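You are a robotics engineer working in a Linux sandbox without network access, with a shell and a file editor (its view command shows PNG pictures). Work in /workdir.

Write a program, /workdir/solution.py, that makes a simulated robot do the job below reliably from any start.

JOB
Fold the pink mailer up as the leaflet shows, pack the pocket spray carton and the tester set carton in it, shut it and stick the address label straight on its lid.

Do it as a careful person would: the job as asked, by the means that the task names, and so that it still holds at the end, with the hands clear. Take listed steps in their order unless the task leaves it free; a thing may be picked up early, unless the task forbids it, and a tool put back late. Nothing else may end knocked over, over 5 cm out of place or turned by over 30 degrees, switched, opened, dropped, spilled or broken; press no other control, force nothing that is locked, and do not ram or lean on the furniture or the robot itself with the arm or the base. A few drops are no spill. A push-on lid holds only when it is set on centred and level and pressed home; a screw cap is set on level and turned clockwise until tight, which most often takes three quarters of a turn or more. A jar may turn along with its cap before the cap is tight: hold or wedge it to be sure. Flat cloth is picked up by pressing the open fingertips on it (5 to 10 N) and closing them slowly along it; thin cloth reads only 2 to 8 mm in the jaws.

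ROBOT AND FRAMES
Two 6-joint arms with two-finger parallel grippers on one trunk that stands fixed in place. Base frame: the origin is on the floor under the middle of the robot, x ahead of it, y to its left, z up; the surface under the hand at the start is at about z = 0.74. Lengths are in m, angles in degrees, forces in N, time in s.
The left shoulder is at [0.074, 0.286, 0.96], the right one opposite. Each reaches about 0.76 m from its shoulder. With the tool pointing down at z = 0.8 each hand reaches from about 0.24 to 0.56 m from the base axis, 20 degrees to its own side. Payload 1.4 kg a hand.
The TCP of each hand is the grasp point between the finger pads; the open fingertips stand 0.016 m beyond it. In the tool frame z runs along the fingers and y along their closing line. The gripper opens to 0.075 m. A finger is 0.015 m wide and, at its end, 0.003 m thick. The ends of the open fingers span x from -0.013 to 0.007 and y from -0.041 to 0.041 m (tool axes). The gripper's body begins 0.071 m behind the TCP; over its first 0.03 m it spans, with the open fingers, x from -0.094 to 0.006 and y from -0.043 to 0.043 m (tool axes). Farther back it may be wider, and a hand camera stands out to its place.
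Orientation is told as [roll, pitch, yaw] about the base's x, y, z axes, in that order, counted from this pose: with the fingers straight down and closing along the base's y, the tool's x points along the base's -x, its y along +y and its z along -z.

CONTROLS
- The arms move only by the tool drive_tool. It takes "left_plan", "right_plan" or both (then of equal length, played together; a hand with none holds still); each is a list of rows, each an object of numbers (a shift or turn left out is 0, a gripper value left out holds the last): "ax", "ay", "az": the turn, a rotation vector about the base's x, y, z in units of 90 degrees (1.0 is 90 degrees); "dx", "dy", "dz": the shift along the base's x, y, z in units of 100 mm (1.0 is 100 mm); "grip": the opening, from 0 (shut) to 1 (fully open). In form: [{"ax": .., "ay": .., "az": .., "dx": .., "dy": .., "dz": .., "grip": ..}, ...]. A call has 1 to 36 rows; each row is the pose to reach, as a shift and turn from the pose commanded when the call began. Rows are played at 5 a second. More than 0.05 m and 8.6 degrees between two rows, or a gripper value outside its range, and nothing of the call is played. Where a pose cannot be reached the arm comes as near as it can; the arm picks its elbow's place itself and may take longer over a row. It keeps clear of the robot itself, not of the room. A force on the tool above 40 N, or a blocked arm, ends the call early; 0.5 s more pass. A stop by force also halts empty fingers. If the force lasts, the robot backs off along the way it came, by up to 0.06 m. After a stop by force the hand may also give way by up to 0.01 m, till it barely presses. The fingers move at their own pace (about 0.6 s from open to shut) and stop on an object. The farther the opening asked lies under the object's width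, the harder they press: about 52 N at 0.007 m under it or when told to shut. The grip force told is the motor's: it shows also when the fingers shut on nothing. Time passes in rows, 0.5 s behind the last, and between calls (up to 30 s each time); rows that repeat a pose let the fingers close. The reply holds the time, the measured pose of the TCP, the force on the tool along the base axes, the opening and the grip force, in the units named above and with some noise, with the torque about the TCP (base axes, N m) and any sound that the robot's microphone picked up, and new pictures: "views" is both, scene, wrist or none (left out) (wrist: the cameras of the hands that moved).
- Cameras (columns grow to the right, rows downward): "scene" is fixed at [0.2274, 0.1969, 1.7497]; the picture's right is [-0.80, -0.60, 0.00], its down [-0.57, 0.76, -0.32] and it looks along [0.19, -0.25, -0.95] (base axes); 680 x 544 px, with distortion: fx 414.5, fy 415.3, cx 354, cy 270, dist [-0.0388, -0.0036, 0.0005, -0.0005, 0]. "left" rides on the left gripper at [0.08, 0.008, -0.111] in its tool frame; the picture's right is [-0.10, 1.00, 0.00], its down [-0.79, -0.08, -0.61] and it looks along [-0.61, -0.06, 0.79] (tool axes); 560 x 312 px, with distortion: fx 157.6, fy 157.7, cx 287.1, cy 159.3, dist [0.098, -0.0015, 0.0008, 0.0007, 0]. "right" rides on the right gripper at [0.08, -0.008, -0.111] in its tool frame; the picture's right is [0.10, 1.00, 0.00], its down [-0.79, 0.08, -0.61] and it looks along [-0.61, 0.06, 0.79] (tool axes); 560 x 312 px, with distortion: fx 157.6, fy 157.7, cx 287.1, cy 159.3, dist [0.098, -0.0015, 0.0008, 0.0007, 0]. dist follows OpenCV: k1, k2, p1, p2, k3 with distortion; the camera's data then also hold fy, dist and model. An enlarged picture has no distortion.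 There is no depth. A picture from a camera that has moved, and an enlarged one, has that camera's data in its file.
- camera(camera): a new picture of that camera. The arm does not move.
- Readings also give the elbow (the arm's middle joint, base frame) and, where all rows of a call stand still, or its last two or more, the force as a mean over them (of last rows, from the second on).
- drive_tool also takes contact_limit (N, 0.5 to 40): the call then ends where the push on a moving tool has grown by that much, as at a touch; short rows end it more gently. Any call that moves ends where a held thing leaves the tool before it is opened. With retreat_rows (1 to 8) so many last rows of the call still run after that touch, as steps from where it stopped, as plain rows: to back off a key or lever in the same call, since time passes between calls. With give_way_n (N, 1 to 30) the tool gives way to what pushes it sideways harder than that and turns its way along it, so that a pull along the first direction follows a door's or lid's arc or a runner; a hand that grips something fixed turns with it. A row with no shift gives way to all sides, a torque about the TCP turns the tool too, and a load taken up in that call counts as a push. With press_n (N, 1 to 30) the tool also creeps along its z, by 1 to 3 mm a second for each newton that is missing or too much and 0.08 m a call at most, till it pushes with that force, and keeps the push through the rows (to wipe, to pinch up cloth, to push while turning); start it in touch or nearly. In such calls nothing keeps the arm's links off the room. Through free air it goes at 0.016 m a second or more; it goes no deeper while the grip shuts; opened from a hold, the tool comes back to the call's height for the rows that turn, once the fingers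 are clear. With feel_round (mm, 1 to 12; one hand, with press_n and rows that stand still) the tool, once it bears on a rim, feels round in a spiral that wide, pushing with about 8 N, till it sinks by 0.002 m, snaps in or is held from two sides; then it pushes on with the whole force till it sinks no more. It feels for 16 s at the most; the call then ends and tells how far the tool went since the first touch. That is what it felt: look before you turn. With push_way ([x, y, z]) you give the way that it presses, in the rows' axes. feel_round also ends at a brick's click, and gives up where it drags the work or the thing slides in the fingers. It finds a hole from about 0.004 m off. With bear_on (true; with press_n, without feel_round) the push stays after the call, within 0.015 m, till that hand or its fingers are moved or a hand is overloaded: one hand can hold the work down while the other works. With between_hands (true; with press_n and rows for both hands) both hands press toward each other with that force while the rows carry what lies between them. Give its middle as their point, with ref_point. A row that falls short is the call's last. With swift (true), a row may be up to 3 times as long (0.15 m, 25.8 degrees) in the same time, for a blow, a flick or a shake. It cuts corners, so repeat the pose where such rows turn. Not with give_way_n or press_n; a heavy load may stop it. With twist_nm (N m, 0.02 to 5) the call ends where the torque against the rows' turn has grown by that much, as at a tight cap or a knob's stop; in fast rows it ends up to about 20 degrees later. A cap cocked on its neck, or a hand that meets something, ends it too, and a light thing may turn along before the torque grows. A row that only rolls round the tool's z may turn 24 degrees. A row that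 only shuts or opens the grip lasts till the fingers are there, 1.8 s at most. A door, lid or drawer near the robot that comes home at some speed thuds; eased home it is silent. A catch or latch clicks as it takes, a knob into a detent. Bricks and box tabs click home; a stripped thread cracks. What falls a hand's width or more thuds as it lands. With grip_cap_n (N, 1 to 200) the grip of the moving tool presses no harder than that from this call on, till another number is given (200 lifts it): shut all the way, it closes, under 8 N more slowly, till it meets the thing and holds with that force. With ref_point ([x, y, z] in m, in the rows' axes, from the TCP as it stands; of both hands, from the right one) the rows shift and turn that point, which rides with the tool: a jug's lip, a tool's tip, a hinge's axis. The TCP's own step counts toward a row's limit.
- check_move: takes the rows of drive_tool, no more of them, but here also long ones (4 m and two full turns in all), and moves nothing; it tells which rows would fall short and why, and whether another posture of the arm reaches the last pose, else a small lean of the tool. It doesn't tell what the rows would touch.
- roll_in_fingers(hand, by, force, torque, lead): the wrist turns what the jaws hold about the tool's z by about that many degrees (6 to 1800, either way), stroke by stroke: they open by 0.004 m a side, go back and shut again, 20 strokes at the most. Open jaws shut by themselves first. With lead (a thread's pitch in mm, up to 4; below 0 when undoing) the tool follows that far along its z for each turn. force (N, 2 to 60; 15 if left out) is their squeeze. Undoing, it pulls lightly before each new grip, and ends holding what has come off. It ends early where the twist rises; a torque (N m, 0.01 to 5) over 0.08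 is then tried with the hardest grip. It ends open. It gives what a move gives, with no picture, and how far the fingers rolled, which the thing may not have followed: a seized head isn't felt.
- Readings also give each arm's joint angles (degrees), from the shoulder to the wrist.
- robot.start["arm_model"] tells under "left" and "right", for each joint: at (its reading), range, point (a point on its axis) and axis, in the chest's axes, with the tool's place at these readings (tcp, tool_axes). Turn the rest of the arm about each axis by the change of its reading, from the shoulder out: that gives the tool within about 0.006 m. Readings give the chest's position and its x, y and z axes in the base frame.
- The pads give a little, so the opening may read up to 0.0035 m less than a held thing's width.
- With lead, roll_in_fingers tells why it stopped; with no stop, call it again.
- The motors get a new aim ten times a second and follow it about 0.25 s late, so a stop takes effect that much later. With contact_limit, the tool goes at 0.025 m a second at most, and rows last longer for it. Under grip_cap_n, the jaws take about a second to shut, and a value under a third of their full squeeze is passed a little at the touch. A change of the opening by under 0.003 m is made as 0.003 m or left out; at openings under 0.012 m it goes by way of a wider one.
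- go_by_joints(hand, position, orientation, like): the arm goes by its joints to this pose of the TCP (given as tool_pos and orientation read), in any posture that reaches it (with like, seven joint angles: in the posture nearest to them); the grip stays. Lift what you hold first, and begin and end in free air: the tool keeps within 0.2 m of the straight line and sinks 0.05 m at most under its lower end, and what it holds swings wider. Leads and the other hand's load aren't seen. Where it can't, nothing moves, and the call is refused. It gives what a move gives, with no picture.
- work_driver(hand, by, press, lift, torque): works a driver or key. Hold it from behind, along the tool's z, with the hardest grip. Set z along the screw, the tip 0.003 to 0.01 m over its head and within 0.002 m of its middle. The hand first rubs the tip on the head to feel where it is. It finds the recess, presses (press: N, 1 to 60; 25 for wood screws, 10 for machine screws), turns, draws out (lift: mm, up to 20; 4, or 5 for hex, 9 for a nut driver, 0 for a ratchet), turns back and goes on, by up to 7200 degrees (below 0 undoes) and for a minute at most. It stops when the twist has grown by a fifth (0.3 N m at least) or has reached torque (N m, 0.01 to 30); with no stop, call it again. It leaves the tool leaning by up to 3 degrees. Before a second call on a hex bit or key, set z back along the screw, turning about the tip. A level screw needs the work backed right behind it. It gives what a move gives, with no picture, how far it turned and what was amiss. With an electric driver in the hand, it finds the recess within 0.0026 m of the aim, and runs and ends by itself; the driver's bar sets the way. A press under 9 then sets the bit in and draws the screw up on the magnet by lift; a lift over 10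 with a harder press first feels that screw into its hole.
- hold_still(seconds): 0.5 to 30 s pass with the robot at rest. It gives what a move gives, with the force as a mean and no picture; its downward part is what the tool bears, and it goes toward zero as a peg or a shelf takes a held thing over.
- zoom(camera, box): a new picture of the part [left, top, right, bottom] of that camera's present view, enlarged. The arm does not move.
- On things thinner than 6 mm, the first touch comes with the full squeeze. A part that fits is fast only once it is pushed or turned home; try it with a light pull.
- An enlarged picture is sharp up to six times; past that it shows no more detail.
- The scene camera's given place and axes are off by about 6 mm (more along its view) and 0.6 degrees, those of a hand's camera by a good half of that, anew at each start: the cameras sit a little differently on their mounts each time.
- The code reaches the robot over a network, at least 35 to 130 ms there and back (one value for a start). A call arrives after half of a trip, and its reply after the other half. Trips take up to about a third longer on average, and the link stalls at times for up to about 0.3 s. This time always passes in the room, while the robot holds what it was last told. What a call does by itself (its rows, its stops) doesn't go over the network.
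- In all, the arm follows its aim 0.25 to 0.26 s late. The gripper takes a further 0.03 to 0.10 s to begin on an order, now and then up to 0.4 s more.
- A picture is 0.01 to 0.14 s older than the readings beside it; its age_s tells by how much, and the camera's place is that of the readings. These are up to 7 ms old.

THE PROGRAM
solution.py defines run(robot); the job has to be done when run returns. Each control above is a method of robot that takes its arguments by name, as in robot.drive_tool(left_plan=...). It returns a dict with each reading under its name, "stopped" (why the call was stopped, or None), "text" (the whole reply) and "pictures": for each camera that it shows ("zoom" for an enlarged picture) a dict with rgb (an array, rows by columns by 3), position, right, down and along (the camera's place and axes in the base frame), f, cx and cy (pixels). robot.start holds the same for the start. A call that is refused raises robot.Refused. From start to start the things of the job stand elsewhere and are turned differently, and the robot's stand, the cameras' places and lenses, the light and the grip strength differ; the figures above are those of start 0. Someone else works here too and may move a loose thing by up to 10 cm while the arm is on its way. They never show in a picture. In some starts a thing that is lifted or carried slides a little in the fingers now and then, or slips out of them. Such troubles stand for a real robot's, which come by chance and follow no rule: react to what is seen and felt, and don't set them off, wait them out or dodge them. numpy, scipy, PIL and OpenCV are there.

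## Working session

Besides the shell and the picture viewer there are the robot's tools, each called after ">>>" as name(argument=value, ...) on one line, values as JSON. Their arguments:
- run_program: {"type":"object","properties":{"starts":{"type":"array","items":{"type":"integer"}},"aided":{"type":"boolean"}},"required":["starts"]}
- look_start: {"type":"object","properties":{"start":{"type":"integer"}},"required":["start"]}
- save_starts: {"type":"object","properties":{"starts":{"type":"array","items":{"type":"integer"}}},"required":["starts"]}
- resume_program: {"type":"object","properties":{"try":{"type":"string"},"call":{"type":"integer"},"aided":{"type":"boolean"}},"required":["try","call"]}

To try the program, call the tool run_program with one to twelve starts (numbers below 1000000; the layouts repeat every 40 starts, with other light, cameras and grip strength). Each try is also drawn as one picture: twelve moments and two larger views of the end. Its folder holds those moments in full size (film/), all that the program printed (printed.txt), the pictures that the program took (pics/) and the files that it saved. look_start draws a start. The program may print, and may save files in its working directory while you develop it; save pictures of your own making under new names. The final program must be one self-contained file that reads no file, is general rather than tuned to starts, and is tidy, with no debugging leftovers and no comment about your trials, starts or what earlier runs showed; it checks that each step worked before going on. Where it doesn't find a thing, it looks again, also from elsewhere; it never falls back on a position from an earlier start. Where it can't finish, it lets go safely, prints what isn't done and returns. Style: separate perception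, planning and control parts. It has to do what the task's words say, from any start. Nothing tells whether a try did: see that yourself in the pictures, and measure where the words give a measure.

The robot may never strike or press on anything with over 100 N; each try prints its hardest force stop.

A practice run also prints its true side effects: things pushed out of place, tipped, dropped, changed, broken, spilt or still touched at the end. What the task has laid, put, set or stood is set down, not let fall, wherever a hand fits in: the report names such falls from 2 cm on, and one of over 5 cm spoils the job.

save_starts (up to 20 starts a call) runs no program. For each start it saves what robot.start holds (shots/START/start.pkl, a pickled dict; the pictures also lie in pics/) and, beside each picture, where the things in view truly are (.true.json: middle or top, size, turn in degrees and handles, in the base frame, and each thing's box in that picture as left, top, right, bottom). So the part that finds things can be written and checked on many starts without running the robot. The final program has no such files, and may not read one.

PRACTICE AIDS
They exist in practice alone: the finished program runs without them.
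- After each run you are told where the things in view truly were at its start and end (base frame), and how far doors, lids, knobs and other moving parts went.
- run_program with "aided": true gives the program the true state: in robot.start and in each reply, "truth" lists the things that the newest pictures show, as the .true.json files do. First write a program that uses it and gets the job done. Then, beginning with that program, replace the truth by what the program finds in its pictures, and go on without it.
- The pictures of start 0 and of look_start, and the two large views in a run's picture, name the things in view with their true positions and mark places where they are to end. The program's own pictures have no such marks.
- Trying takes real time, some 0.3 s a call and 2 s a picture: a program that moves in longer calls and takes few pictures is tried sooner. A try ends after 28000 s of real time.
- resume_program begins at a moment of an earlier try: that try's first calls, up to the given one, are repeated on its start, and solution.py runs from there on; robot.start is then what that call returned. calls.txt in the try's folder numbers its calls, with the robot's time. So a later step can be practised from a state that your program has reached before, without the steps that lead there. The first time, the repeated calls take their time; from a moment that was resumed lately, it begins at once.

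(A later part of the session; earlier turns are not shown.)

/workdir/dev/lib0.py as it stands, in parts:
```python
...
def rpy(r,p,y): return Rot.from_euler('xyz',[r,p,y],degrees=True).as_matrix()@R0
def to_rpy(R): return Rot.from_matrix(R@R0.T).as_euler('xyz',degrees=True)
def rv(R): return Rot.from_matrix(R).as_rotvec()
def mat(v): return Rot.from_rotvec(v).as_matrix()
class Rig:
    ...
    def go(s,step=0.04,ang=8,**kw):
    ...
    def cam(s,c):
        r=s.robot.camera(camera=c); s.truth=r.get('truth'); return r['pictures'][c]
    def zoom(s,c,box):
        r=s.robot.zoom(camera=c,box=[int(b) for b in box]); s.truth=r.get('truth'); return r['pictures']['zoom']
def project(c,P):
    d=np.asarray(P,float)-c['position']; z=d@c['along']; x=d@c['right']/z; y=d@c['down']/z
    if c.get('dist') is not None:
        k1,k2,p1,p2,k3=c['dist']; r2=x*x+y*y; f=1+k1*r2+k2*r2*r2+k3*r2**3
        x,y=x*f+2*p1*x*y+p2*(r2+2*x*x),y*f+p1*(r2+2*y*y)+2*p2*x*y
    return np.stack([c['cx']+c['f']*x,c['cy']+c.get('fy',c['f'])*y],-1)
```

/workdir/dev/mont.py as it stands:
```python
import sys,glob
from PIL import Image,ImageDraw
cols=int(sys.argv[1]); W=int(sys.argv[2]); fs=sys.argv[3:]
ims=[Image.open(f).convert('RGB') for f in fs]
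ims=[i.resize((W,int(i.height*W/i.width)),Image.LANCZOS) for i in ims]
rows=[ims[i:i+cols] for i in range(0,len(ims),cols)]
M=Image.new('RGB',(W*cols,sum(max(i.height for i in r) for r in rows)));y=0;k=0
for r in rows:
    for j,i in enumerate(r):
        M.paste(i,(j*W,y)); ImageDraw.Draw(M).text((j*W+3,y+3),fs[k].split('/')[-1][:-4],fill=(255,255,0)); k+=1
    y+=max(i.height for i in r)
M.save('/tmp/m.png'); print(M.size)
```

View /tmp/m.png

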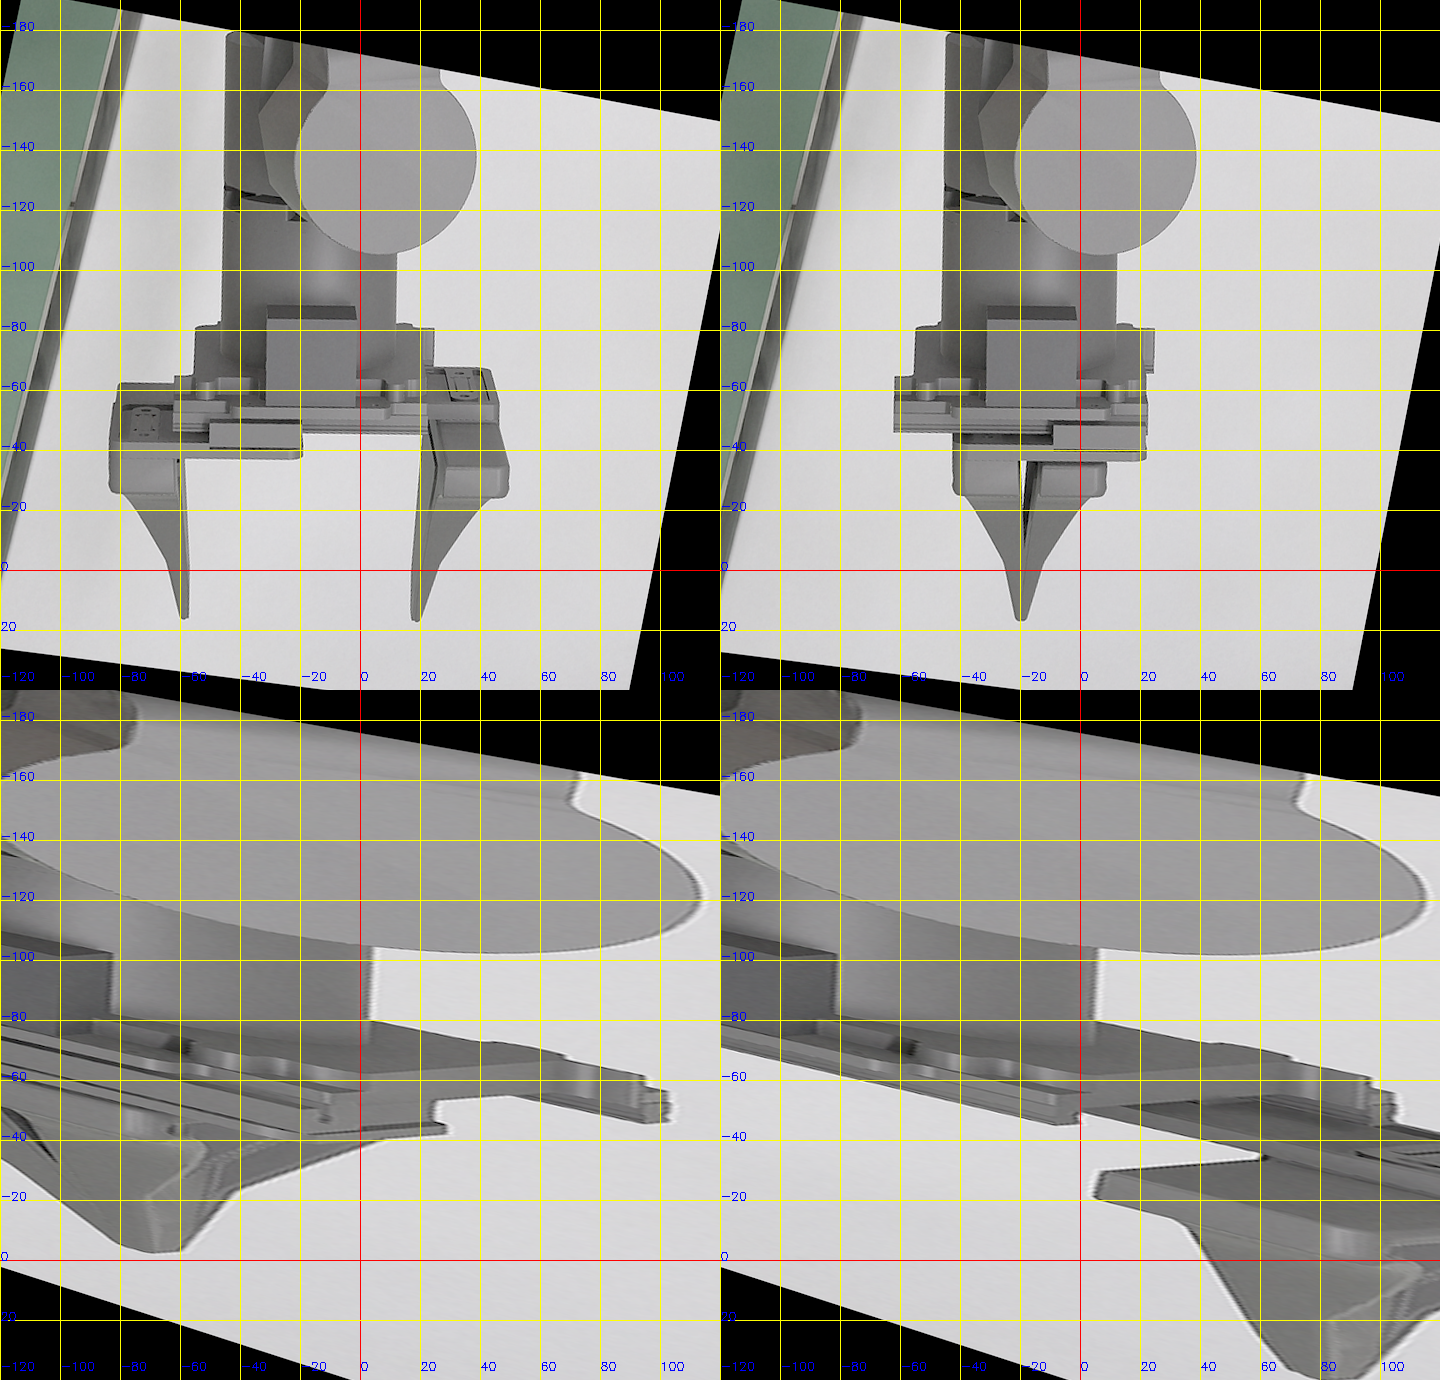

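```bash
cd /workdir; cat >> dev/lib0.py <<'E'
LIM=np.array([[-148,173],[-88,118],[2,175],[-88,88],[2,178],[-118,118.]])
def ik(h,p,R,chest=0.96):
    sg=1 if h=='right' else -1
    W=np.asarray(p)+R@[-0.044,0,-0.166]-[0.06,-0.3*sg,chest]
    az=np.arctan2(W[1],W[0]); rad=np.array([np.cos(az),np.sin(az),0]); n=np.array([-rad[1],rad[0],0]); z=R[:,2]
    phi=np.arctan2(z@rad,z[2])%(2*np.pi); side=np.arcsin(np.clip(z@n,-1,1))
    a=W@rad-0.02-0.074*np.sin(phi); b=W[2]-0.074*np.cos(phi); L1,L2=0.264,0.2522
    c=(a*a+b*b-L1*L1-L2*L2)/(2*L1*L2)
    if abs(c)>1: return None
    e=np.arccos(c); q2=np.arctan2(a,b)-np.arctan2(L2*np.sin(e),L1+L2*np.cos(e)); q3=e+np.radians(13.76)
    x0=rad*np.cos(phi)-np.array([0,0,np.sin(phi)]); y0=np.cross(z,x0)
    q6=np.arctan2(R[:,0]@y0,R[:,0]@x0)
    return np.degrees([az*sg,q2,q3,phi-q2-q3,np.pi/2+side*sg,q6*sg])
def margin(h,p,R):
    q=ik(h,p,R)
    return -99 if q is None else float(np.minimum(q-LIM[:,0],LIM[:,1]-q).min())
def unit(v): v=np.asarray(v,float); return v/np.linalg.norm(v)
def frame(z,x=None,y=None):
    z=unit(z)
    if x is None: x=np.cross(y,z)
    x=unit(x-z*(np.asarray(x)@z)); return np.stack([x,np.cross(z,x),z],1)
def Rz(d): return mat([0,0,np.radians(d)])
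def angles(truth):
    o={}
    for t in (truth['things'] if isinstance(truth,dict) else truth):
        if 'now' in t: o[''.join(w[0] for w in t['name'].split()[2:])]=round(t['now'])
        elif t['name']=='pink mailer': o['M']=(t['centre'],t['yaw'],t['tilt'])
    return o
E
cat > /tmp/t.py <<'E'
exec(open('dev/lib0.py').read())
for i in (0,3):
  d=pickle.load(open(f'shots/{i}/start.pkl','rb'))
  for h in('left','right'): print(ik(h,d[h+'_tool_pos'],rpy(*d[h+'_orientation'])),d[h+'_joint angles'],d['chest position'])
for i in range(20):
  d=pickle.load(open(f'shots/{i}/start.pkl','rb')); print(d['chest position'],d['left_tool_pos'],d['right_tool_pos'],d['right_orientation'],d['pictures']['scene']['position'],d['pictures']['scene']['f'],d['pictures']['left']['f'],d['pictures']['right']['f'],d['pictures']['left']['rgb'].shape,d['pictures']['scene']['rgb'].shape, d['pictures']['left']['model'])
E
python3 /tmp/t.py
```

```text
[44.1333 17.1425 90.2724 72.3071 90.2876 44.034 ] [44.1, 17.2, 0.0, 90.2, 72.4, 89.7, 44.0] [0.0001, -0.0001, 0.96]
[14.8482 11.8619 97.2117 71.3837 90.2256 14.9478] [14.9, 11.9, 0.0, 97.1, 71.4, 89.8, 14.9] [0.0001, -0.0001, 0.96]
[44.4455 17.9034 81.1981 80.7589 90.1433 44.2456] [44.4, 17.9, 0.0, 81.1, 80.9, 89.8, 44.3] [0.0002, -0.0002, 0.9598]
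[24.335   4.8455 90.744  84.3278 90.1821 24.4351] [24.4, 4.9, 0.0, 90.7, 84.4, 89.8, 24.5] [0.0002, -0.0002, 0.9598]
[0.0001, -0.0001, 0.96] [0.2671, 0.0553, 0.9562] [0.3285, -0.2164, 0.9554] [0.1, 0.5, -0.1] [0.2274 0.1969 1.7497] 414.5 157.6 157.6 (312, 560, 3) (544, 680, 3) radial
[0.0, -0.0001, 0.96] [0.2722, 0.452, 0.9551] [0.3418, -0.1984, 0.9553] [0.3, -0.1, -0.2] [0.4088 0.9667 1.7881] 724.0 157.6 157.6 (312, 560, 3) (544, 680, 3) radial
[0.0, 0.0001, 0.9601] [0.3046, 0.1319, 0.9557] [0.2558, -0.0914, 1.014] [0.0, 0.4, 0.1] [0.0032 0.5524 1.4349] 670.9 157.6 157.6 (312, 560, 3) (544, 680, 3) radial
[0.0002, -0.0002, 0.9598] [0.2678, 0.0526, 0.9917] [0.2821, -0.179, 1.0189] [0.2, 0.0, -0.1] [ 0.4502 -0.4656  1.7805] 479.1 157.6 157.6 (312, 560, 3) (544, 680, 3) radial
[-0.0003, -0.0001, 0.9601] [0.3307, 0.2131, 0.9543] [0.3152, -0.107, 0.9551] [0.1, 0.3, 0.1] [-0.0622 -0.2991  2.0791] 628.0 157.6 157.6 (312, 560, 3) (544, 680, 3) radial
[-0.0003, -0.0001, 0.96] [0.3314, 0.3001, 0.955] [0.2706, -0.0365, 0.955] [-0.1, -0.1, 0.0] [0.2047 0.1517 1.7831] 514.0 157.6 157.6 (312, 560, 3) (544, 680, 3) radial
[0.0, -0.0001, 0.9599] [0.2977, 0.1528, 0.9831] [0.2505, -0.1092, 1.0172] [0.2, 0.1, -0.1] [ 0.2299 -0.1059  1.7737] 522.4 157.6 157.6 (312, 560, 3) (544, 680, 3) radial
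[-0.0001, -0.0002, 0.9599] [0.3379, 0.2031, 0.9557] [0.2608, -0.0788, 0.9949] [0.2, 0.1, 0.0] [ 0.0817 -0.0853  1.7627] 589.7 157.6 157.6 (312, 560, 3) (544, 680, 3) radial
[-0.0001, -0.0001, 0.96] [0.259, 0.0864, 1.0174] [0.305, -0.1367, 0.9555] [0.2, 0.0, -0.1] [-0.1094 -0.0357  2.0796] 724.0 157.6 157.6 (312, 560, 3) (544, 680, 3) radial
[0.0, -0.0003, 0.9601] [0.2511, 0.103, 1.0186] [0.3129, -0.1139, 0.9552] [0.2, 0.1, 0.1] [0.1333 1.2897 1.9646] 724.0 157.6 157.6 (312, 560, 3) (544, 680, 3) radial
[0.0002, 0.0, 0.96] [0.2868, 0.1706, 1.0212] [0.2594, -0.084, 0.9892] [0.2, 0.0, 0.1] [0.2835 0.2999 1.7425] 458.9 157.6 157.6 (312, 560, 3) (544, 680, 3) radial
[-0.0001, -0.0, 0.96] [0.2953, 0.1549, 1.0256] [0.3125, -0.1187, 0.9957] [0.6, -0.3, 0.0] [0.2079 0.1262 1.7794] 494.5 157.6 157.6 (312, 560, 3) (544, 680, 3) radial
[-0.0001, 0.0003, 0.9601] [0.2793, 0.1829, 1.0273] [0.3219, -0.0867, 0.955] [0.1, 0.2, 0.0] [ 0.1656 -0.0854  2.1228] 724.0 157.6 157.6 (312, 560, 3) (544, 680, 3) radial
[0.0, 0.0001, 0.96] [0.2881, 0.1699, 1.0213] [0.3033, -0.1404, 0.9921] [0.1, 0.1, -0.2] [0.2414 0.2011 1.7914] 536.4 157.6 157.6 (312, 560, 3) (544, 680, 3) radial
[-0.0, -0.0, 0.96] [0.3694, 0.2324, 0.9551] [0.3228, -0.0799, 0.955] [-0.6, 0.4, 0.2] [ 0.0304 -0.0166  1.7163] 661.3 157.6 157.6 (312, 560, 3) (544, 680, 3) radial
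[-0.0001, 0.0001, 0.9601] [0.345, 0.2395, 1.004] [0.3248, -0.0742, 0.9547] [-0.1, 0.1, 0.0] [ 0.1864 -0.0209  1.8269] 578.4 157.6 157.6 (312, 560, 3) (544, 680, 3) radial
[0.0001, -0.0001, 0.96] [0.2581, 0.4702, 0.9935] [0.3157, -0.1031, 0.9551] [-0.5, 0.4, 0.2] [0.0711 0.1753 2.1142] 724.0 157.6 157.6 (312, 560, 3) (544, 680, 3) radial
[-0.0001, -0.0001, 0.96] [0.2963, 0.1569, 1.0032] [0.3, -0.1462, 0.9999] [0.2, 0.3, -0.2] [ 0.0616 -0.065   1.6981] 532.2 157.6 157.6 (312, 560, 3) (544, 680, 3) radial
[0.0001, -0.0001, 0.96] [0.3232, 0.2278, 0.9552] [0.324, -0.0861, 0.9545] [0.1, -0.5, 0.0] [ 0.3287 -0.1032  1.8612] 497.1 157.6 157.6 (312, 560, 3) (544, 680, 3) radial
[0.0002, 0.0001, 0.9601] [0.2809, 0.1785, 1.0191] [0.2712, -0.0382, 0.9551] [0.3, -0.3, 0.0] [ 0.064  -0.0289  2.1102] 724.0 157.6 157.6 (312, 560, 3) (544, 680, 3) radial
```

```bash
cd /workdir; cat >> dev/lib0.py <<'E'
TIP=np.array([-0.002,0,0.016])
def tcp(tip,R,g=0,side=0): return np.asarray(tip)-R@(TIP+[0,side*(g*0.0375+0.0015),0])
class Fr:
    def __init__(s,c,yaw): s.c=np.array([c[0],c[1],0.74]); s.R=Rz(yaw); s.yaw=yaw
    def __call__(s,u,v,w): return s.c+s.R@np.array([u,v,w])/1000
    def d(s,u,v,w): return s.R@np.array([u,v,w],float)
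    def inv(s,p): return (s.R.T@(p-s.c)*1000).round(1)
def mailer(truth):
    a=angles(truth)['M']; return Fr(a[0],a[1])
E
cat > dev/e1.py <<'E'
def run(robot):
    r=Rig(robot); M=mailer(robot.start['truth'])
    def st(tag,h='right',side=1):
        print(tag,'t',r.last['time_s'],'tip',M.inv(r.p[h]+r.R[h]@(TIP+[0,side*(r.last[h+'_finger_gap']/2+0.0015),0])),'err',(M.R.T@(r.p[h]-r.cp[h])*1000).round(1),'rot',(M.R.T@np.degrees(rv(r.R[h]@r.cR[h].T))).round(1),'F',(M.R.T@r.F[h]).round(1),{k:v for k,v in angles(r.last['truth']).items() if v!=0})
    RL=frame(M.d(0.3,0.2,-1),x=[-1,1,0])
    RR=frame(M.d(0,0,-1),y=M.d(1,0,0)*-1)
    print(to_rpy(RR),ik('right',tcp(M(225,25,0),RR,1,-1),RR))
    r.go(left=[(tcp(M(-40,0,60),RL),RL,0)],right=[(tcp(M(225,25,60),RR,1,-1),RR,1)])
    r.go(left=[(tcp(M(-40,0,-10),RL),RL,0)],contact_limit=6); st('L','left',0)
    r.go(left=[(r.cp['left']-[0,0,0.008],None,0)]); st('L','left',0)
    RR=mat(M.d(0,1,0)*np.radians(10))@RR
    r.go(right=[(tcp(M(225,25,20),RR,1,-1),RR,1)]);st('a',side=-1)
    c=r.cam('scene'); u,v=project(c,M(150,0,0)); box=[u-70,v-56,u+70,v+56]
    r.go(right=[(tcp(M(225,25,-10),RR,1,-1),RR,1)],contact_limit=4);st('touch',side=-1)
    r.go(right=[(r.cp['right']-[0,0,0.002],None,None)]);st('press',side=-1)
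    r.zoom('right',[200,100,380,200])
    for k in range(5):
        r.go(right=[(r.cp['right']+M.d(-0.007,0,0),None,None)],step=0.003);st('in',side=-1)
    r.zoom('right',[200,100,380,200])
    for k in range(5):
        r.go(right=[(r.cp['right']+M.d(-0.002,0,0.004),None,None)],step=0.002);st('up',side=-1)
    r.zoom('right',[200,100,380,200]); st('end',side=-1)
E
cat dev/lib0.py dev/e1.py > solution.py
```

```text
(no output)
```

>>> run_program(starts=[8], aided=true)

```text
start 8: the program ran to its end; ended at 23 s after 20 calls; force stops 0; side effects: order box is still touched; picture: runs/006_start8/film.png
truly, at the start (base frame, m): pink mailer middle [0.373, -0.042, 0.741], turned -104.0 degrees; pocket spray carton middle [0.312, 0.27, 0.749], turned -3.0 degrees; pink mailer inside top [0.377, -0.043, 0.742], turned -104.0 degrees; tester set carton middle [0.465, 0.223, 0.748], turned -25.0 degrees; address label middle [0.395, -0.377, 0.815], turned -66.0 degrees; pink mailer right front ear middle [0.271, -0.127, 0.741], turned to -0.0 degrees (shut 90.0, open 0.0); pink mailer right outer wall middle [0.345, -0.156, 0.741], turned to -0.0 degrees (shut 90.0, open 0.0); pink mailer right wall top middle [0.337, -0.187, 0.741], turned to -0.0 degrees (shut 90.0, open 0.0); pink mailer right inner wall middle [0.33, -0.217, 0.741], turned to -0.0 degrees (shut 90.0, open 0.0); pink mailer front wall middle [0.295, -0.023, 0.741], turned to 0.0 degrees (shut 90.0, open 0.0); pink mailer right back ear middle [0.424, -0.165, 0.741], turned to 0.0 degrees (shut 90.0, open 0.0); pink mailer back wall middle [0.451, -0.062, 0.741], turned to -0.0 degrees (shut 90.0, open 0.0); pink mailer left front ear middle [0.321, 0.08, 0.741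], turned to -0.0 degrees (shut 90.0, open 0.0); pink mailer right lid wing middle [0.505, -0.176, 0.741], turned to 0.0 degrees (shut 90.0, open 0.0); pink mailer left outer wall middle [0.4, 0.071, 0.741], turned to -0.0 degrees (shut 90.0, open 0.0); pink mailer left wall top middle [0.408, 0.102, 0.741], turned to -0.0 degrees (shut 90.0, open 0.0)
truly, at the end (base frame, m): pink mailer middle [0.373, -0.043, 0.741], turned -104.0 degrees; pocket spray carton middle [0.312, 0.27, 0.749], turned -3.0 degrees; pink mailer inside top [0.377, -0.043, 0.742], turned -104.0 degrees; tester set carton middle [0.465, 0.223, 0.748], turned -25.0 degrees; address label middle [0.395, -0.377, 0.815], turned -66.0 degrees; pink mailer right wall top middle [0.337, -0.187, 0.741], turned to -0.0 degrees (shut 90.0, open 0.0); pink mailer left outer wall middle [0.4, 0.071, 0.741], turned to 0.0 degrees (shut 90.0, open 0.0); pink mailer right outer wall middle [0.345, -0.156, 0.741], turned to 0.0 degrees (shut 90.0, open 0.0); pink mailer right inner wall middle [0.33, -0.217, 0.741], turned to -0.0 degrees (shut 90.0, open 0.0); pink mailer right back ear middle [0.424, -0.165, 0.741], turned to 0.0 degrees (shut 90.0, open 0.0); pink mailer left front ear middle [0.321, 0.08, 0.741], turned to 0.0 degrees (shut 90.0, open 0.0); pink mailer front wall middle [0.295, -0.023, 0.741], turned to 0.0 degrees (shut 90.0, open 0.0); pink mailer left wall top middle [0.408, 0.102, 0.741], turned to -0.0 degrees (shut 90.0, open 0.0); pink mailer left back ear middle [0.475, 0.042, 0.741], turned to 0.0 degrees (shut 90.0, open 0.0); pink mailer back wall middle [0.451, -0.062, 0.741], turned to -0.0 degrees (shut 90.0, open 0.0); pink mailer right front ear middle [0.271, -0.127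, 0.741], turned to -0.0 degrees (shut 90.0, open 0.0)
truly, parts that move: pink mailer right front ear turns from 90 (shut) to 0 (open) degrees: -0 at the start, -0 to -0 on the way, -0 at the end; pink mailer right outer wall turns from 90 (shut) to 0 (open) degrees: -0 at the start, -0 to -0 on the way, 0 at the end; pink mailer right wall top turns from 90 (shut) to 0 (open) degrees: -0 at the start, -0 to -0 on the way, -0 at the end; pink mailer right inner wall turns from 90 (shut) to 0 (open) degrees: -0 at the start, -0 to -0 on the way, -0 at the end; pink mailer front wall turns from 90 (shut) to 0 (open) degrees: 0 at the start, 0 to 0 on the way, 0 at the end; pink mailer right back ear turns from 90 (shut) to 0 (open) degrees: 0 at the start, 0 to 0 on the way, 0 at the end; pink mailer back wall turns from 90 (shut) to 0 (open) degrees: -0 at the start, -0 to -0 on the way, -0 at the end; pink mailer left front ear turns from 90 (shut) to 0 (open) degrees: -0 at the start, -0 to -0 on the way, 0 at the end
TOPPED stopped in row 2 (left hand): the force on the tool changed by as much as was asked; the commanded pose now lies on the row's line, as far along as the tool got
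L t 5.6 tip [-38.6  -1.1   9.1] err [0. 0. 0.] rot [0. 0. 0.] F [0.2 1.8 1.8] {'M': ([0.373, -0.042, 0.741], -104.0, 0)}
L t 6.4 tip [-39.1  -0.8   8.1] err [-0.5  0.3  7. ] rot [-0.  -0.1 -0. ] F [-0.2  0.   5.3] {'M': ([0.373, -0.042, 0.741], -104.0, 0)}
a t 7.5 tip [224.7  27.   22.7] err [-0.3  1.9  2.8] rot [ 0.7  0.1 -0.2] F [-0.9 -0.3  1. ] {'M': ([0.373, -0.042, 0.741], -104.0, 0)}
STOPPED stopped in row 1 (right hand): the force on the tool changed by as much as was asked; the commanded pose now lies on the row's line, as far along as the tool got
touch t 8.9 tip [225.2  25.5  17.7] err [0. 0. 0.] rot [0. 0. 0.] F [-0.7 -0.5  0.2] {'M': ([0.373, -0.043, 0.741], -104.0, 0)}
press t 9.7 tip [224.8  25.8  16.9] err [-0.4  0.3  1.2] rot [0.1 0.1 0. ] F [ 0.6 -3.6  1.5] {'M': ([0.373, -0.043, 0.741], -104.0, 0)}
in t 11.1 tip [219.9  24.5  15.5] err [ 1.7 -0.9 -0.3] rot [-0.  -0.1 -0. ] F [ 0.9 -0.6 -0.1] {'M': ([0.373, -0.043, 0.741], -104.0, 0)}
in t 12.3 tip [212.7  26.5  16.1] err [1.6 0.9 0.4] rot [0.2 0.1 0.1] F [ 0.8 -0.   1.3] {'M': ([0.373, -0.043, 0.741], -104.0, 0)}
in t 13.7 tip [205.8  25.6  15. ] err [ 1.6  0.  -0.7] rot [0.1 0.1 0.1] F [ 1.2 -0.7  0.5] {'M': ([0.373, -0.043, 0.741], -104.0, 0)}
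in t 15.0 tip [197.9  25.6  15.4] err [ 0.8  0.  -0.2] rot [0.1 0.3 0.1] F [ 1.3 -0.9  0. ] {'M': ([0.373, -0.043, 0.741], -104.0, 0)}
in t 16.2 tip [190.8  25.4  14.8] err [ 0.7 -0.2 -0.7] rot [0.1 0.4 0.1] F [ 0.4  2.4 -1.1] {'M': ([0.373, -0.043, 0.741], -104.0, 0)}
up t 17.6 tip [189.6  24.4  16.9] err [ 1.5 -1.  -2.7] rot [-0.3  0.2  0.2] F [ 0.2 -0.7 -0.9] {'M': ([0.373, -0.043, 0.741], -104.0, 0)}
up t 18.8 tip [188.   24.6  20.4] err [ 1.9 -0.8 -3.2] rot [-0.4  0.2  0.2] F [ 0.   0.2 -0.6] {'M': ([0.373, -0.043, 0.741], -104.0, 0)}
up t 20.0 tip [185.8  24.7  24.1] err [ 1.7 -0.7 -3.5] rot [-0.4  0.2  0.2] F [-0.  -1.  -1.1] {'M': ([0.373, -0.043, 0.741], -104.0, 0)}
up t 21.2 tip [183.   25.2  28.6] err [ 0.9 -0.2 -2.9] rot [-0.4  0.3  0.2] F [ 0.5  0.4 -0.1] {'M': ([0.373, -0.043, 0.741], -104.0, 0)}
up t 22.5 tip [181.7  24.6  32.3] err [ 1.6 -0.8 -3.3] rot [-0.5  0.2  0.2] F [-0.4  0.1 -3.3] {'M': ([0.373, -0.043, 0.741], -104.0, 0)}
end t 22.5 tip [181.7  24.6  32.3] err [ 1.6 -0.8 -3.3] rot [-0.5  0.2  0.2] F [-0.4  0.1 -3.3] {'M': ([0.373, -0.043, 0.741], -104.0, 0)}
```

```bash
cd /workdir; python3 dev/mont.py 3 560 runs/006*/pics/*zoom.png
```

```text
(1680, 312)
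```

View /tmp/m.png

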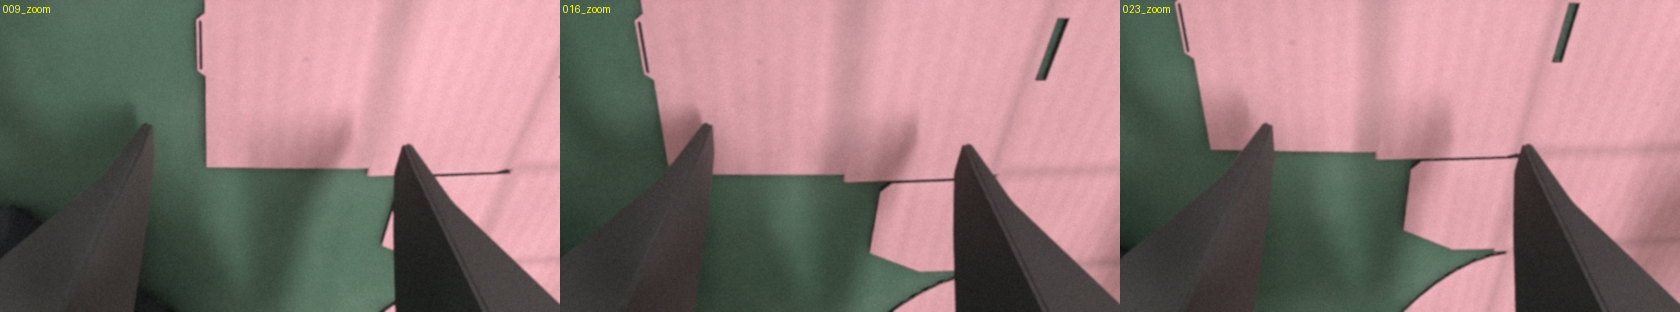

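```bash
cd /workdir; cat > dev/e1.py <<'E'
def run(robot):
    r=Rig(robot); M=mailer(robot.start['truth'])
    def st(tag,h='right',side=1):
        print(tag,'tip',M.inv(r.p[h]+r.R[h]@(TIP+[0,side*(r.last[h+'_finger_gap']/2+0.0015),0])),'err',(M.R.T@(r.p[h]-r.cp[h])*1000).round(1),'rot',(M.R.T@np.degrees(rv(r.R[h]@r.cR[h].T))).round(1),'F',(M.R.T@r.F[h]).round(1),{k:v for k,v in angles(r.last['truth']).items() if v!=0})
    RL=frame(M.d(0.3,0.2,-1),x=[-1,1,0])
    RR=frame(M.d(0,0,-1),y=M.d(1,0,0)*-1)
    r.go(left=[(tcp(M(-40,0,60),RL),RL,0)],right=[(tcp(M(225,25,60),RR,1,-1),RR,1)])
    r.go(left=[(tcp(M(-40,0,-12),RL),RL,0)],step=0.01); st('L','left',0)
    RR=mat(M.d(0,1,0)*np.radians(10))@RR
    r.go(right=[(tcp(M(225,25,20),RR,1,-1),RR,1)]);st('a',side=-1)
    for k in range(8):
        r.go(right=[(r.cp['right']-[0,0,0.003],None,None)]);st('press',side=-1)
        if r.p['right'][2]-r.cp['right'][2]>0.005: break
    r.zoom('right',[200,100,380,200])
    for k in range(4):
        r.go(right=[(r.cp['right']+M.d(-0.007,0,0),None,None)],step=0.003);st('in',side=-1)
    r.zoom('right',[200,100,380,200])
    for k in range(6):
        r.go(right=[(r.cp['right']+M.d(-0.002,0,0.004),None,None)],step=0.002);st('up',side=-1)
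    r.zoom('right',[200,100,380,200]); st('end',side=-1)
E
cat dev/lib0.py dev/e1.py > solution.py
```

```text
(no output)
```

>>> run_program(starts=[8], aided=true)

```text
start 8: the program ran to its end; ended at 21 s after 19 calls; force stops 0; side effects: order box is still touched; picture: runs/007_start8/film.png
truly, at the start (base frame, m): pink mailer middle [0.373, -0.042, 0.741], turned -104.0 degrees; pocket spray carton middle [0.312, 0.27, 0.749], turned -3.0 degrees; pink mailer inside top [0.377, -0.043, 0.742], turned -104.0 degrees; tester set carton middle [0.465, 0.223, 0.748], turned -25.0 degrees; address label middle [0.395, -0.377, 0.815], turned -66.0 degrees; pink mailer right front ear middle [0.271, -0.127, 0.741], turned to -0.0 degrees (shut 90.0, open 0.0); pink mailer right outer wall middle [0.345, -0.156, 0.741], turned to -0.0 degrees (shut 90.0, open 0.0); pink mailer right wall top middle [0.337, -0.187, 0.741], turned to -0.0 degrees (shut 90.0, open 0.0); pink mailer right inner wall middle [0.33, -0.217, 0.741], turned to -0.0 degrees (shut 90.0, open 0.0); pink mailer front wall middle [0.295, -0.023, 0.741], turned to 0.0 degrees (shut 90.0, open 0.0); pink mailer right back ear middle [0.424, -0.165, 0.741], turned to 0.0 degrees (shut 90.0, open 0.0); pink mailer back wall middle [0.451, -0.062, 0.741], turned to -0.0 degrees (shut 90.0, open 0.0); pink mailer left front ear middle [0.321, 0.08, 0.741], turned to -0.0 degrees (shut 90.0, open 0.0); pink mailer right lid wing middle [0.505, -0.176, 0.741], turned to 0.0 degrees (shut 90.0, open 0.0); pink mailer left outer wall middle [0.4, 0.071, 0.741], turned to -0.0 degrees (shut 90.0, open 0.0); pink mailer left wall top middle [0.408, 0.102, 0.741], turned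 to -0.0 degrees (shut 90.0, open 0.0)
truly, at the end (base frame, m): pink mailer middle [0.373, -0.043, 0.741], turned -104.0 degrees; pocket spray carton middle [0.312, 0.27, 0.749], turned -3.0 degrees; pink mailer inside top [0.377, -0.044, 0.742], turned -104.0 degrees; tester set carton middle [0.465, 0.223, 0.748], turned -25.0 degrees; address label middle [0.395, -0.377, 0.815], turned -66.0 degrees; pink mailer right wall top middle [0.337, -0.187, 0.741], turned to -0.0 degrees (shut 90.0, open 0.0); pink mailer right inner wall middle [0.33, -0.217, 0.741], turned to -0.0 degrees (shut 90.0, open 0.0); pink mailer left outer wall middle [0.401, 0.071, 0.741], turned to 0.0 degrees (shut 90.0, open 0.0); pink mailer right outer wall middle [0.345, -0.156, 0.741], turned to 0.0 degrees (shut 90.0, open 0.0); pink mailer right back ear middle [0.424, -0.165, 0.741], turned to -0.0 degrees (shut 90.0, open 0.0); pink mailer left front ear middle [0.321, 0.08, 0.741], turned to 0.0 degrees (shut 90.0, open 0.0); pink mailer front wall middle [0.295, -0.024, 0.741], turned to 0.0 degrees (shut 90.0, open 0.0); pink mailer left wall top middle [0.408, 0.102, 0.741], turned to -0.0 degrees (shut 90.0, open 0.0); pink mailer left back ear middle [0.475, 0.042, 0.741], turned to 0.0 degrees (shut 90.0, open 0.0); pink mailer back wall middle [0.451, -0.062, 0.741], turned to 0.0 degrees (shut 90.0, open 0.0); pink mailer right front ear middle [0.271, -0.127, 0.741], turned to 0.0 degrees (shut 90.0, open 0.0)
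truly, parts that move: pink mailer right front ear turns from 90 (shut) to 0 (open) degrees: -0 at the start, -0 to -0 on the way, 0 at the end; pink mailer right outer wall turns from 90 (shut) to 0 (open) degrees: -0 at the start, -0 to -0 on the way, 0 at the end; pink mailer right wall top turns from 90 (shut) to 0 (open) degrees: -0 at the start, -0 to -0 on the way, -0 at the end; pink mailer right inner wall turns from 90 (shut) to 0 (open) degrees: -0 at the start, -0 to -0 on the way, -0 at the end; pink mailer front wall turns from 90 (shut) to 0 (open) degrees: 0 at the start, 0 to 0 on the way, 0 at the end; pink mailer right back ear turns from 90 (shut) to 0 (open) degrees: 0 at the start, 0 to 0 on the way, -0 at the end; pink mailer back wall turns from 90 (shut) to 0 (open) degrees: -0 at the start, -0 to -0 on the way, 0 at the end; pink mailer left front ear turns from 90 (shut) to 0 (open) degrees: -0 at the start, -0 to -0 on the way, 0 at the end
L tip [-38.4  -0.1   7.2] err [ 1.6 -0.2 19.2] rot [ 0.1 -0.3  0.2] F [-1.9 -1.8 10. ] {'M': ([0.373, -0.042, 0.741], -104.0, 0)}
a tip [224.2  25.9  21.1] err [-0.8  0.8  1.1] rot [0.2 0.  0. ] F [-1.6  1.7  0.6] {'M': ([0.373, -0.042, 0.741], -104.0, 0)}
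press tip [224.4  26.6  18.3] err [-0.7  1.5  1.3] rot [ 0.3  0.  -0. ] F [-0.8 -0.4  0.8] {'M': ([0.373, -0.042, 0.741], -104.0, 0)}
press tip [224.6  26.8  17. ] err [-0.3  1.7  2.9] rot [ 0.3 -0.1 -0. ] F [-0.1 -0.8  3.7] {'M': ([0.373, -0.042, 0.741], -104.0, 0)}
press tip [224.3  26.8  16.9] err [-0.6  1.7  5.8] rot [ 0.3 -0.1 -0. ] F [-0.5 -1.   4.4] {'M': ([0.373, -0.043, 0.741], -104.0, 0)}
in tip [221.   25.8  15.1] err [2.8 0.7 3.7] rot [ 0.3 -0.7 -0. ] F [ 0.3 -6.8  6.5] {'M': ([0.373, -0.043, 0.741], -104.0, 0)}
in tip [215.6  24.9  13.1] err [ 4.1 -0.1  1.5] rot [ 0.2 -1.  -0.1] F [ 2.2 -1.1  1.4] {'M': ([0.373, -0.043, 0.741], -104.0, 0)}
in tip [207.5  24.6  11.7] err [ 3.2 -0.5  0.3] rot [ 0.1 -0.7  0.1] F [ 0.7 -0.2  0.1] {'M': ([0.373, -0.043, 0.741], -104.0, 0)}
in tip [199.5  25.   11.8] err [ 2.3 -0.1  0.5] rot [ 0.2 -0.5  0.1] F [-0.4  3.4 -1.8] {'M': ([0.373, -0.043, 0.741], -104.0, 0)}
up tip [198.2  24.5  13.1] err [ 2.9 -0.6 -2.2] rot [ 0.  -0.6  0.1] F [ 0.4  0.6 -0.7] {'M': ([0.373, -0.043, 0.741], -104.0, 0)}
up tip [195.9  24.4  16.5] err [ 2.6 -0.6 -2.8] rot [-0.1 -0.6  0.1] F [ 0.4 -0.4  0.3] {'M': ([0.373, -0.043, 0.741], -104.0, 0)}
up tip [193.8  24.3  20.4] err [ 2.5 -0.7 -2.9] rot [-0.1 -0.6  0.1] F [-0.1 -0.2 -0.7] {'M': ([0.373, -0.043, 0.741], -104.0, 0)}
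up tip [192.1  24.8  24.9] err [ 2.9 -0.2 -2.4] rot [-0.1 -0.5  0.1] F [-0.1 -0.2  0.4] {'M': ([0.373, -0.043, 0.741], -104.0, 0)}
up tip [190.2  24.   28.2] err [ 3.  -1.  -3.1] rot [-0.1 -0.5  0.1] F [ 0.4  0.7 -1.2] {'M': ([0.373, -0.043, 0.741], -104.0, 0)}
up tip [188.1  24.2  32.5] err [ 2.9 -0.8 -2.8] rot [-0.1 -0.5  0.1] F [ 0.2  0.5 -0.4] {'M': ([0.373, -0.043, 0.741], -104.0, 0)}
end tip [188.1  24.2  32.5] err [ 2.9 -0.8 -2.8] rot [-0.1 -0.5  0.1] F [ 0.2  0.5 -0.4] {'M': ([0.373, -0.043, 0.741], -104.0, 0)}
```

```bash
cd /workdir; python3 dev/mont.py 3 560 runs/007*/pics/*zoom.png
```

```text
(1680, 312)
```

View /tmp/m.png

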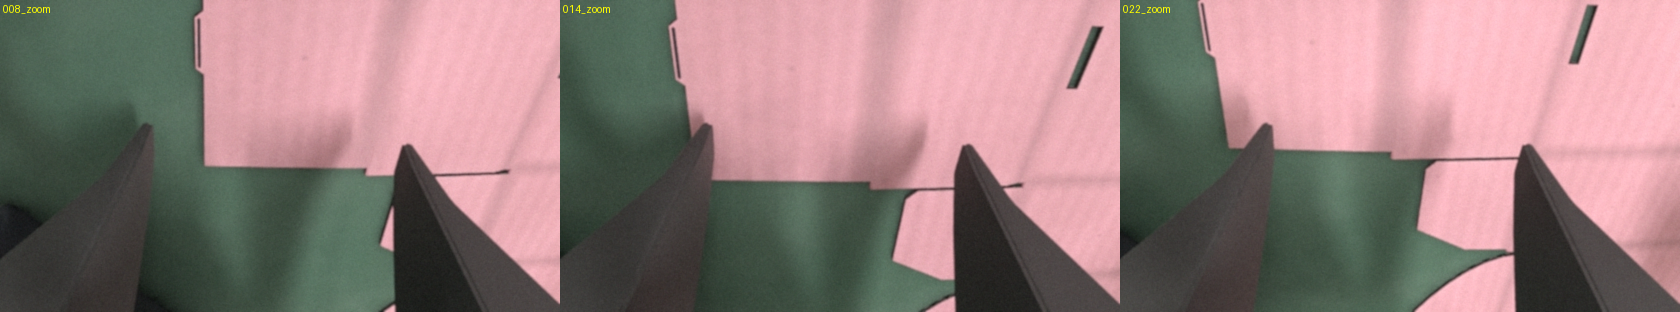

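>>> run_program(starts=[7], aided=true)

```text
start 7: the program ran to its end; ended at 23 s after 24 calls; force stops 0; side effects: order box is still touched; order box right inner is still touched; picture: runs/008_start7/film.png
truly, at the start (base frame, m): pink mailer middle [0.374, 0.027, 0.741], turned -110.0 degrees; pocket spray carton middle [0.369, 0.295, 0.749], turned -34.0 degrees; pink mailer inside top [0.378, 0.025, 0.742], turned -110.0 degrees; tester set carton middle [0.517, 0.297, 0.748], turned -145.0 degrees; address label middle [0.433, -0.366, 0.815], turned -95.0 degrees; pink mailer left front ear middle [0.335, 0.153, 0.741], turned to -0.0 degrees (shut 90.0, open 0.0); pink mailer left wall top middle [0.424, 0.167, 0.741], turned to -0.0 degrees (shut 90.0, open 0.0); pink mailer left inner wall middle [0.434, 0.196, 0.741], turned to -0.0 degrees (shut 90.0, open 0.0); pink mailer left outer wall middle [0.413, 0.136, 0.741], turned to -0.0 degrees (shut 90.0, open 0.0); pink mailer right front ear middle [0.264, -0.047, 0.741], turned to -0.0 degrees (shut 90.0, open 0.0); pink mailer right wall top middle [0.324, -0.114, 0.741], turned to -0.0 degrees (shut 90.0, open 0.0); pink mailer right outer wall middle [0.335, -0.083, 0.741], turned to -0.0 degrees (shut 90.0, open 0.0); pink mailer right inner wall middle [0.314, -0.143, 0.741], turned to -0.0 degrees (shut 90.0, open 0.0); pink mailer front wall middle [0.298, 0.053, 0.741], turned to 0.0 degrees (shut 90.0, open 0.0); pink mailer left back ear middle [0.484, 0.101, 0.741], turned to 0.0 degrees (shut 90.0, open 0.0); pink mailer right back ear middle [0.413, -0.1, 0.741], turned to 0.0 degrees (shut 90.0, open 0.0)
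truly, at the end (base frame, m): pink mailer middle [0.374, 0.026, 0.741], turned -110.0 degrees; pocket spray carton middle [0.369, 0.295, 0.749], turned -34.0 degrees; pink mailer inside top [0.378, 0.025, 0.742], turned -110.0 degrees; tester set carton middle [0.517, 0.297, 0.748], turned -145.0 degrees; address label middle [0.433, -0.366, 0.815], turned -95.0 degrees; pink mailer right inner wall middle [0.314, -0.142, 0.751], turned to 3.4 degrees (shut 90.0, open 0.0); pink mailer right wall top middle [0.324, -0.113, 0.745], turned to 3.6 degrees (shut 90.0, open 0.0); pink mailer left outer wall middle [0.413, 0.136, 0.741], turned to 0.0 degrees (shut 90.0, open 0.0); pink mailer right outer wall middle [0.335, -0.083, 0.743], turned to 3.5 degrees (shut 90.0, open 0.0); pink mailer left front ear middle [0.335, 0.153, 0.741], turned to 0.0 degrees (shut 90.0, open 0.0); pink mailer right back ear middle [0.413, -0.1, 0.741], turned to -0.0 degrees (shut 90.0, open 0.0); pink mailer front wall middle [0.299, 0.053, 0.741], turned to 0.0 degrees (shut 90.0, open 0.0); pink mailer left wall top middle [0.424, 0.166, 0.741], turned to -0.0 degrees (shut 90.0, open 0.0); pink mailer left back ear middle [0.484, 0.1, 0.741], turned to 0.0 degrees (shut 90.0, open 0.0); pink mailer back wall middle [0.45, -0.001, 0.741], turned to 0.0 degrees (shut 90.0, open 0.0); pink mailer right front ear middle [0.264, -0.047, 0.741], turned to 0.0 degrees (shut 90.0, open 0.0)
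truly, parts that move: pink mailer left front ear turns from 90 (shut) to 0 (open) degrees: -0 at the start, -0 to -0 on the way, 0 at the end; pink mailer left wall top turns from 90 (shut) to 0 (open) degrees: -0 at the start, -0 to -0 on the way, -0 at the end; pink mailer left inner wall turns from 90 (shut) to 0 (open) degrees: -0 at the start, -0 to -0 on the way, -0 at the end; pink mailer left outer wall turns from 90 (shut) to 0 (open) degrees: -0 at the start, -0 to -0 on the way, 0 at the end; pink mailer right front ear turns from 90 (shut) to 0 (open) degrees: -0 at the start, -0 to -0 on the way, 0 at the end; pink mailer right wall top turns from 90 (shut) to 0 (open) degrees: -0 at the start, -0 to 3.6 on the way, 3.6 at the end; pink mailer right outer wall turns from 90 (shut) to 0 (open) degrees: -0 at the start, -0 to 3.5 on the way, 3.5 at the end; pink mailer right inner wall turns from 90 (shut) to 0 (open) degrees: -0 at the start, -0 to 3.4 on the way, 3.4 at the end
1], -110.0, 0)}
press tip [223.7  26.7  15.1] err [-1.4  1.7  0.9] rot [ 0.2 -0.3 -0.1] F [-0.5  0.   0.5] {'M': ([0.374, 0.026, 0.741], -110.0, 0)}
press tip [224.4  25.7  12.3] err [-0.7  0.7  1.1] rot [ 0.2 -0.3 -0.1] F [-0.4  0.6  1.7] {'M': ([0.374, 0.026, 0.741], -110.0, 0)}
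press tip [224.7  25.7   9. ] err [-0.4  0.8  0.8] rot [ 0.1 -0.3 -0.1] F [ 0.3 -1.5  2.7] {'M': ([0.374, 0.026, 0.741], -110.0, 0)}
press tip [225.1  25.8   5.8] err [0.  0.8 0.6] rot [ 0.2 -0.3 -0.1] F [-1.2 -0.2  0.8] {'M': ([0.374, 0.026, 0.741], -110.0, 0)}
press tip [224.2  25.4   3.1] err [-0.9  0.4  0.9] rot [ 0.1 -0.3 -0. ] F [-0.5  0.2 -0.1] {'M': ([0.374, 0.026, 0.741], -110.0, 0)}
press tip [224.7  26.3   0.6] err [-0.4  1.4  1.5] rot [ 0.2 -0.2 -0.2] F [ 0.3 -2.9  3. ] {'M': ([0.374, 0.026, 0.741], -110.0, 0)}
press tip [224.6  26.4   0.5] err [-0.5  1.5  4.4] rot [ 0.2 -0.2 -0.2] F [ 1.7 -2.8  5.2] {'M': ([0.374, 0.026, 0.741], -110.0, 0)}
in tip [223.3  25.4   0.3] err [5.  0.4 3.8] rot [ 0.1 -0.8 -0. ] F [2.7 0.5 3.7] {'M': ([0.374, 0.026, 0.741], -110.0, 0)}
in tip [222.8  25.3   0.1] err [11.1  0.2  2.9] rot [ 0.1 -2.   0.1] F [ 3.4 -0.6  5.9] {'M': ([0.374, 0.026, 0.741], -110.0, 0)}
in tip [221.6  24.8   0. ] err [16.3 -0.3  1.9] rot [ 0.  -3.4  0.1] F [4.8 0.8 5.6] {'M': ([0.374, 0.026, 0.741], -110.0, 0)}
in tip [219.7  24.4   0.1] err [21.  -0.8  1.2] rot [ 0.  -4.6  0.3] F [4.9 1.1 4.7] {'M': ([0.374, 0.026, 0.741], -110.0, 0)}
up tip [207.5  23.2   0.6] err [11.6 -1.8 -0.9] rot [-0.1 -2.5  0.2] F [ 1.9 -1.5  1.4] {'M': ([0.374, 0.026, 0.741], -110.0, 0)}
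up tip [207.   22.8   1.9] err [13.  -2.1 -3.7] rot [-0.3 -2.6  0. ] F [ 3.9 -0.2  0. ] {'M': ([0.374, 0.026, 0.741], -110.0, 0), 'row': 1}
up tip [206.7  22.7   4.6] err [14.5 -2.1 -5.2] rot [-0.5 -3.   0. ] F [ 2.1  1.5 -1.4] {'M': ([0.374, 0.026, 0.741], -110.0, 0), 'row': 2}
up tip [206.7  22.8   7.4] err [16.5 -2.  -6.6] rot [-0.6 -3.3  0. ] F [3.2 1.1 0.6] {'M': ([0.374, 0.026, 0.741], -110.0, 0), 'riw': 1, 'rwt': 1, 'row': 2}
up tip [206.2  22.6  10.5] err [17.8 -2.3 -7.9] rot [-0.4 -3.9  0. ] F [ 3.2  1.6 -0.8] {'M': ([0.374, 0.026, 0.741], -110.0, 0), 'riw': 2, 'rwt': 2, 'row': 3}
up tip [205.6  22.4  15.2] err [19.1 -2.5 -7.4] rot [-0.3 -4.1  0. ] F [ 3.2  1.2 -0.1] {'M': ([0.374, 0.026, 0.741], -110.0, 0), 'riw': 3, 'rwt': 4, 'row': 4}
end tip [205.6  22.4  15.2] err [19.1 -2.5 -7.4] rot [-0.3 -4.1  0. ] F [ 3.2  1.2 -0.1] {'M': ([0.374, 0.026, 0.741], -110.0, 0), 'riw': 3, 'rwt': 4, 'row': 4}
```

```bash
cd /workdir; python3 dev/mont.py 3 560 runs/008*/pics/*zoom.png
```

```text
(1680, 312)
```

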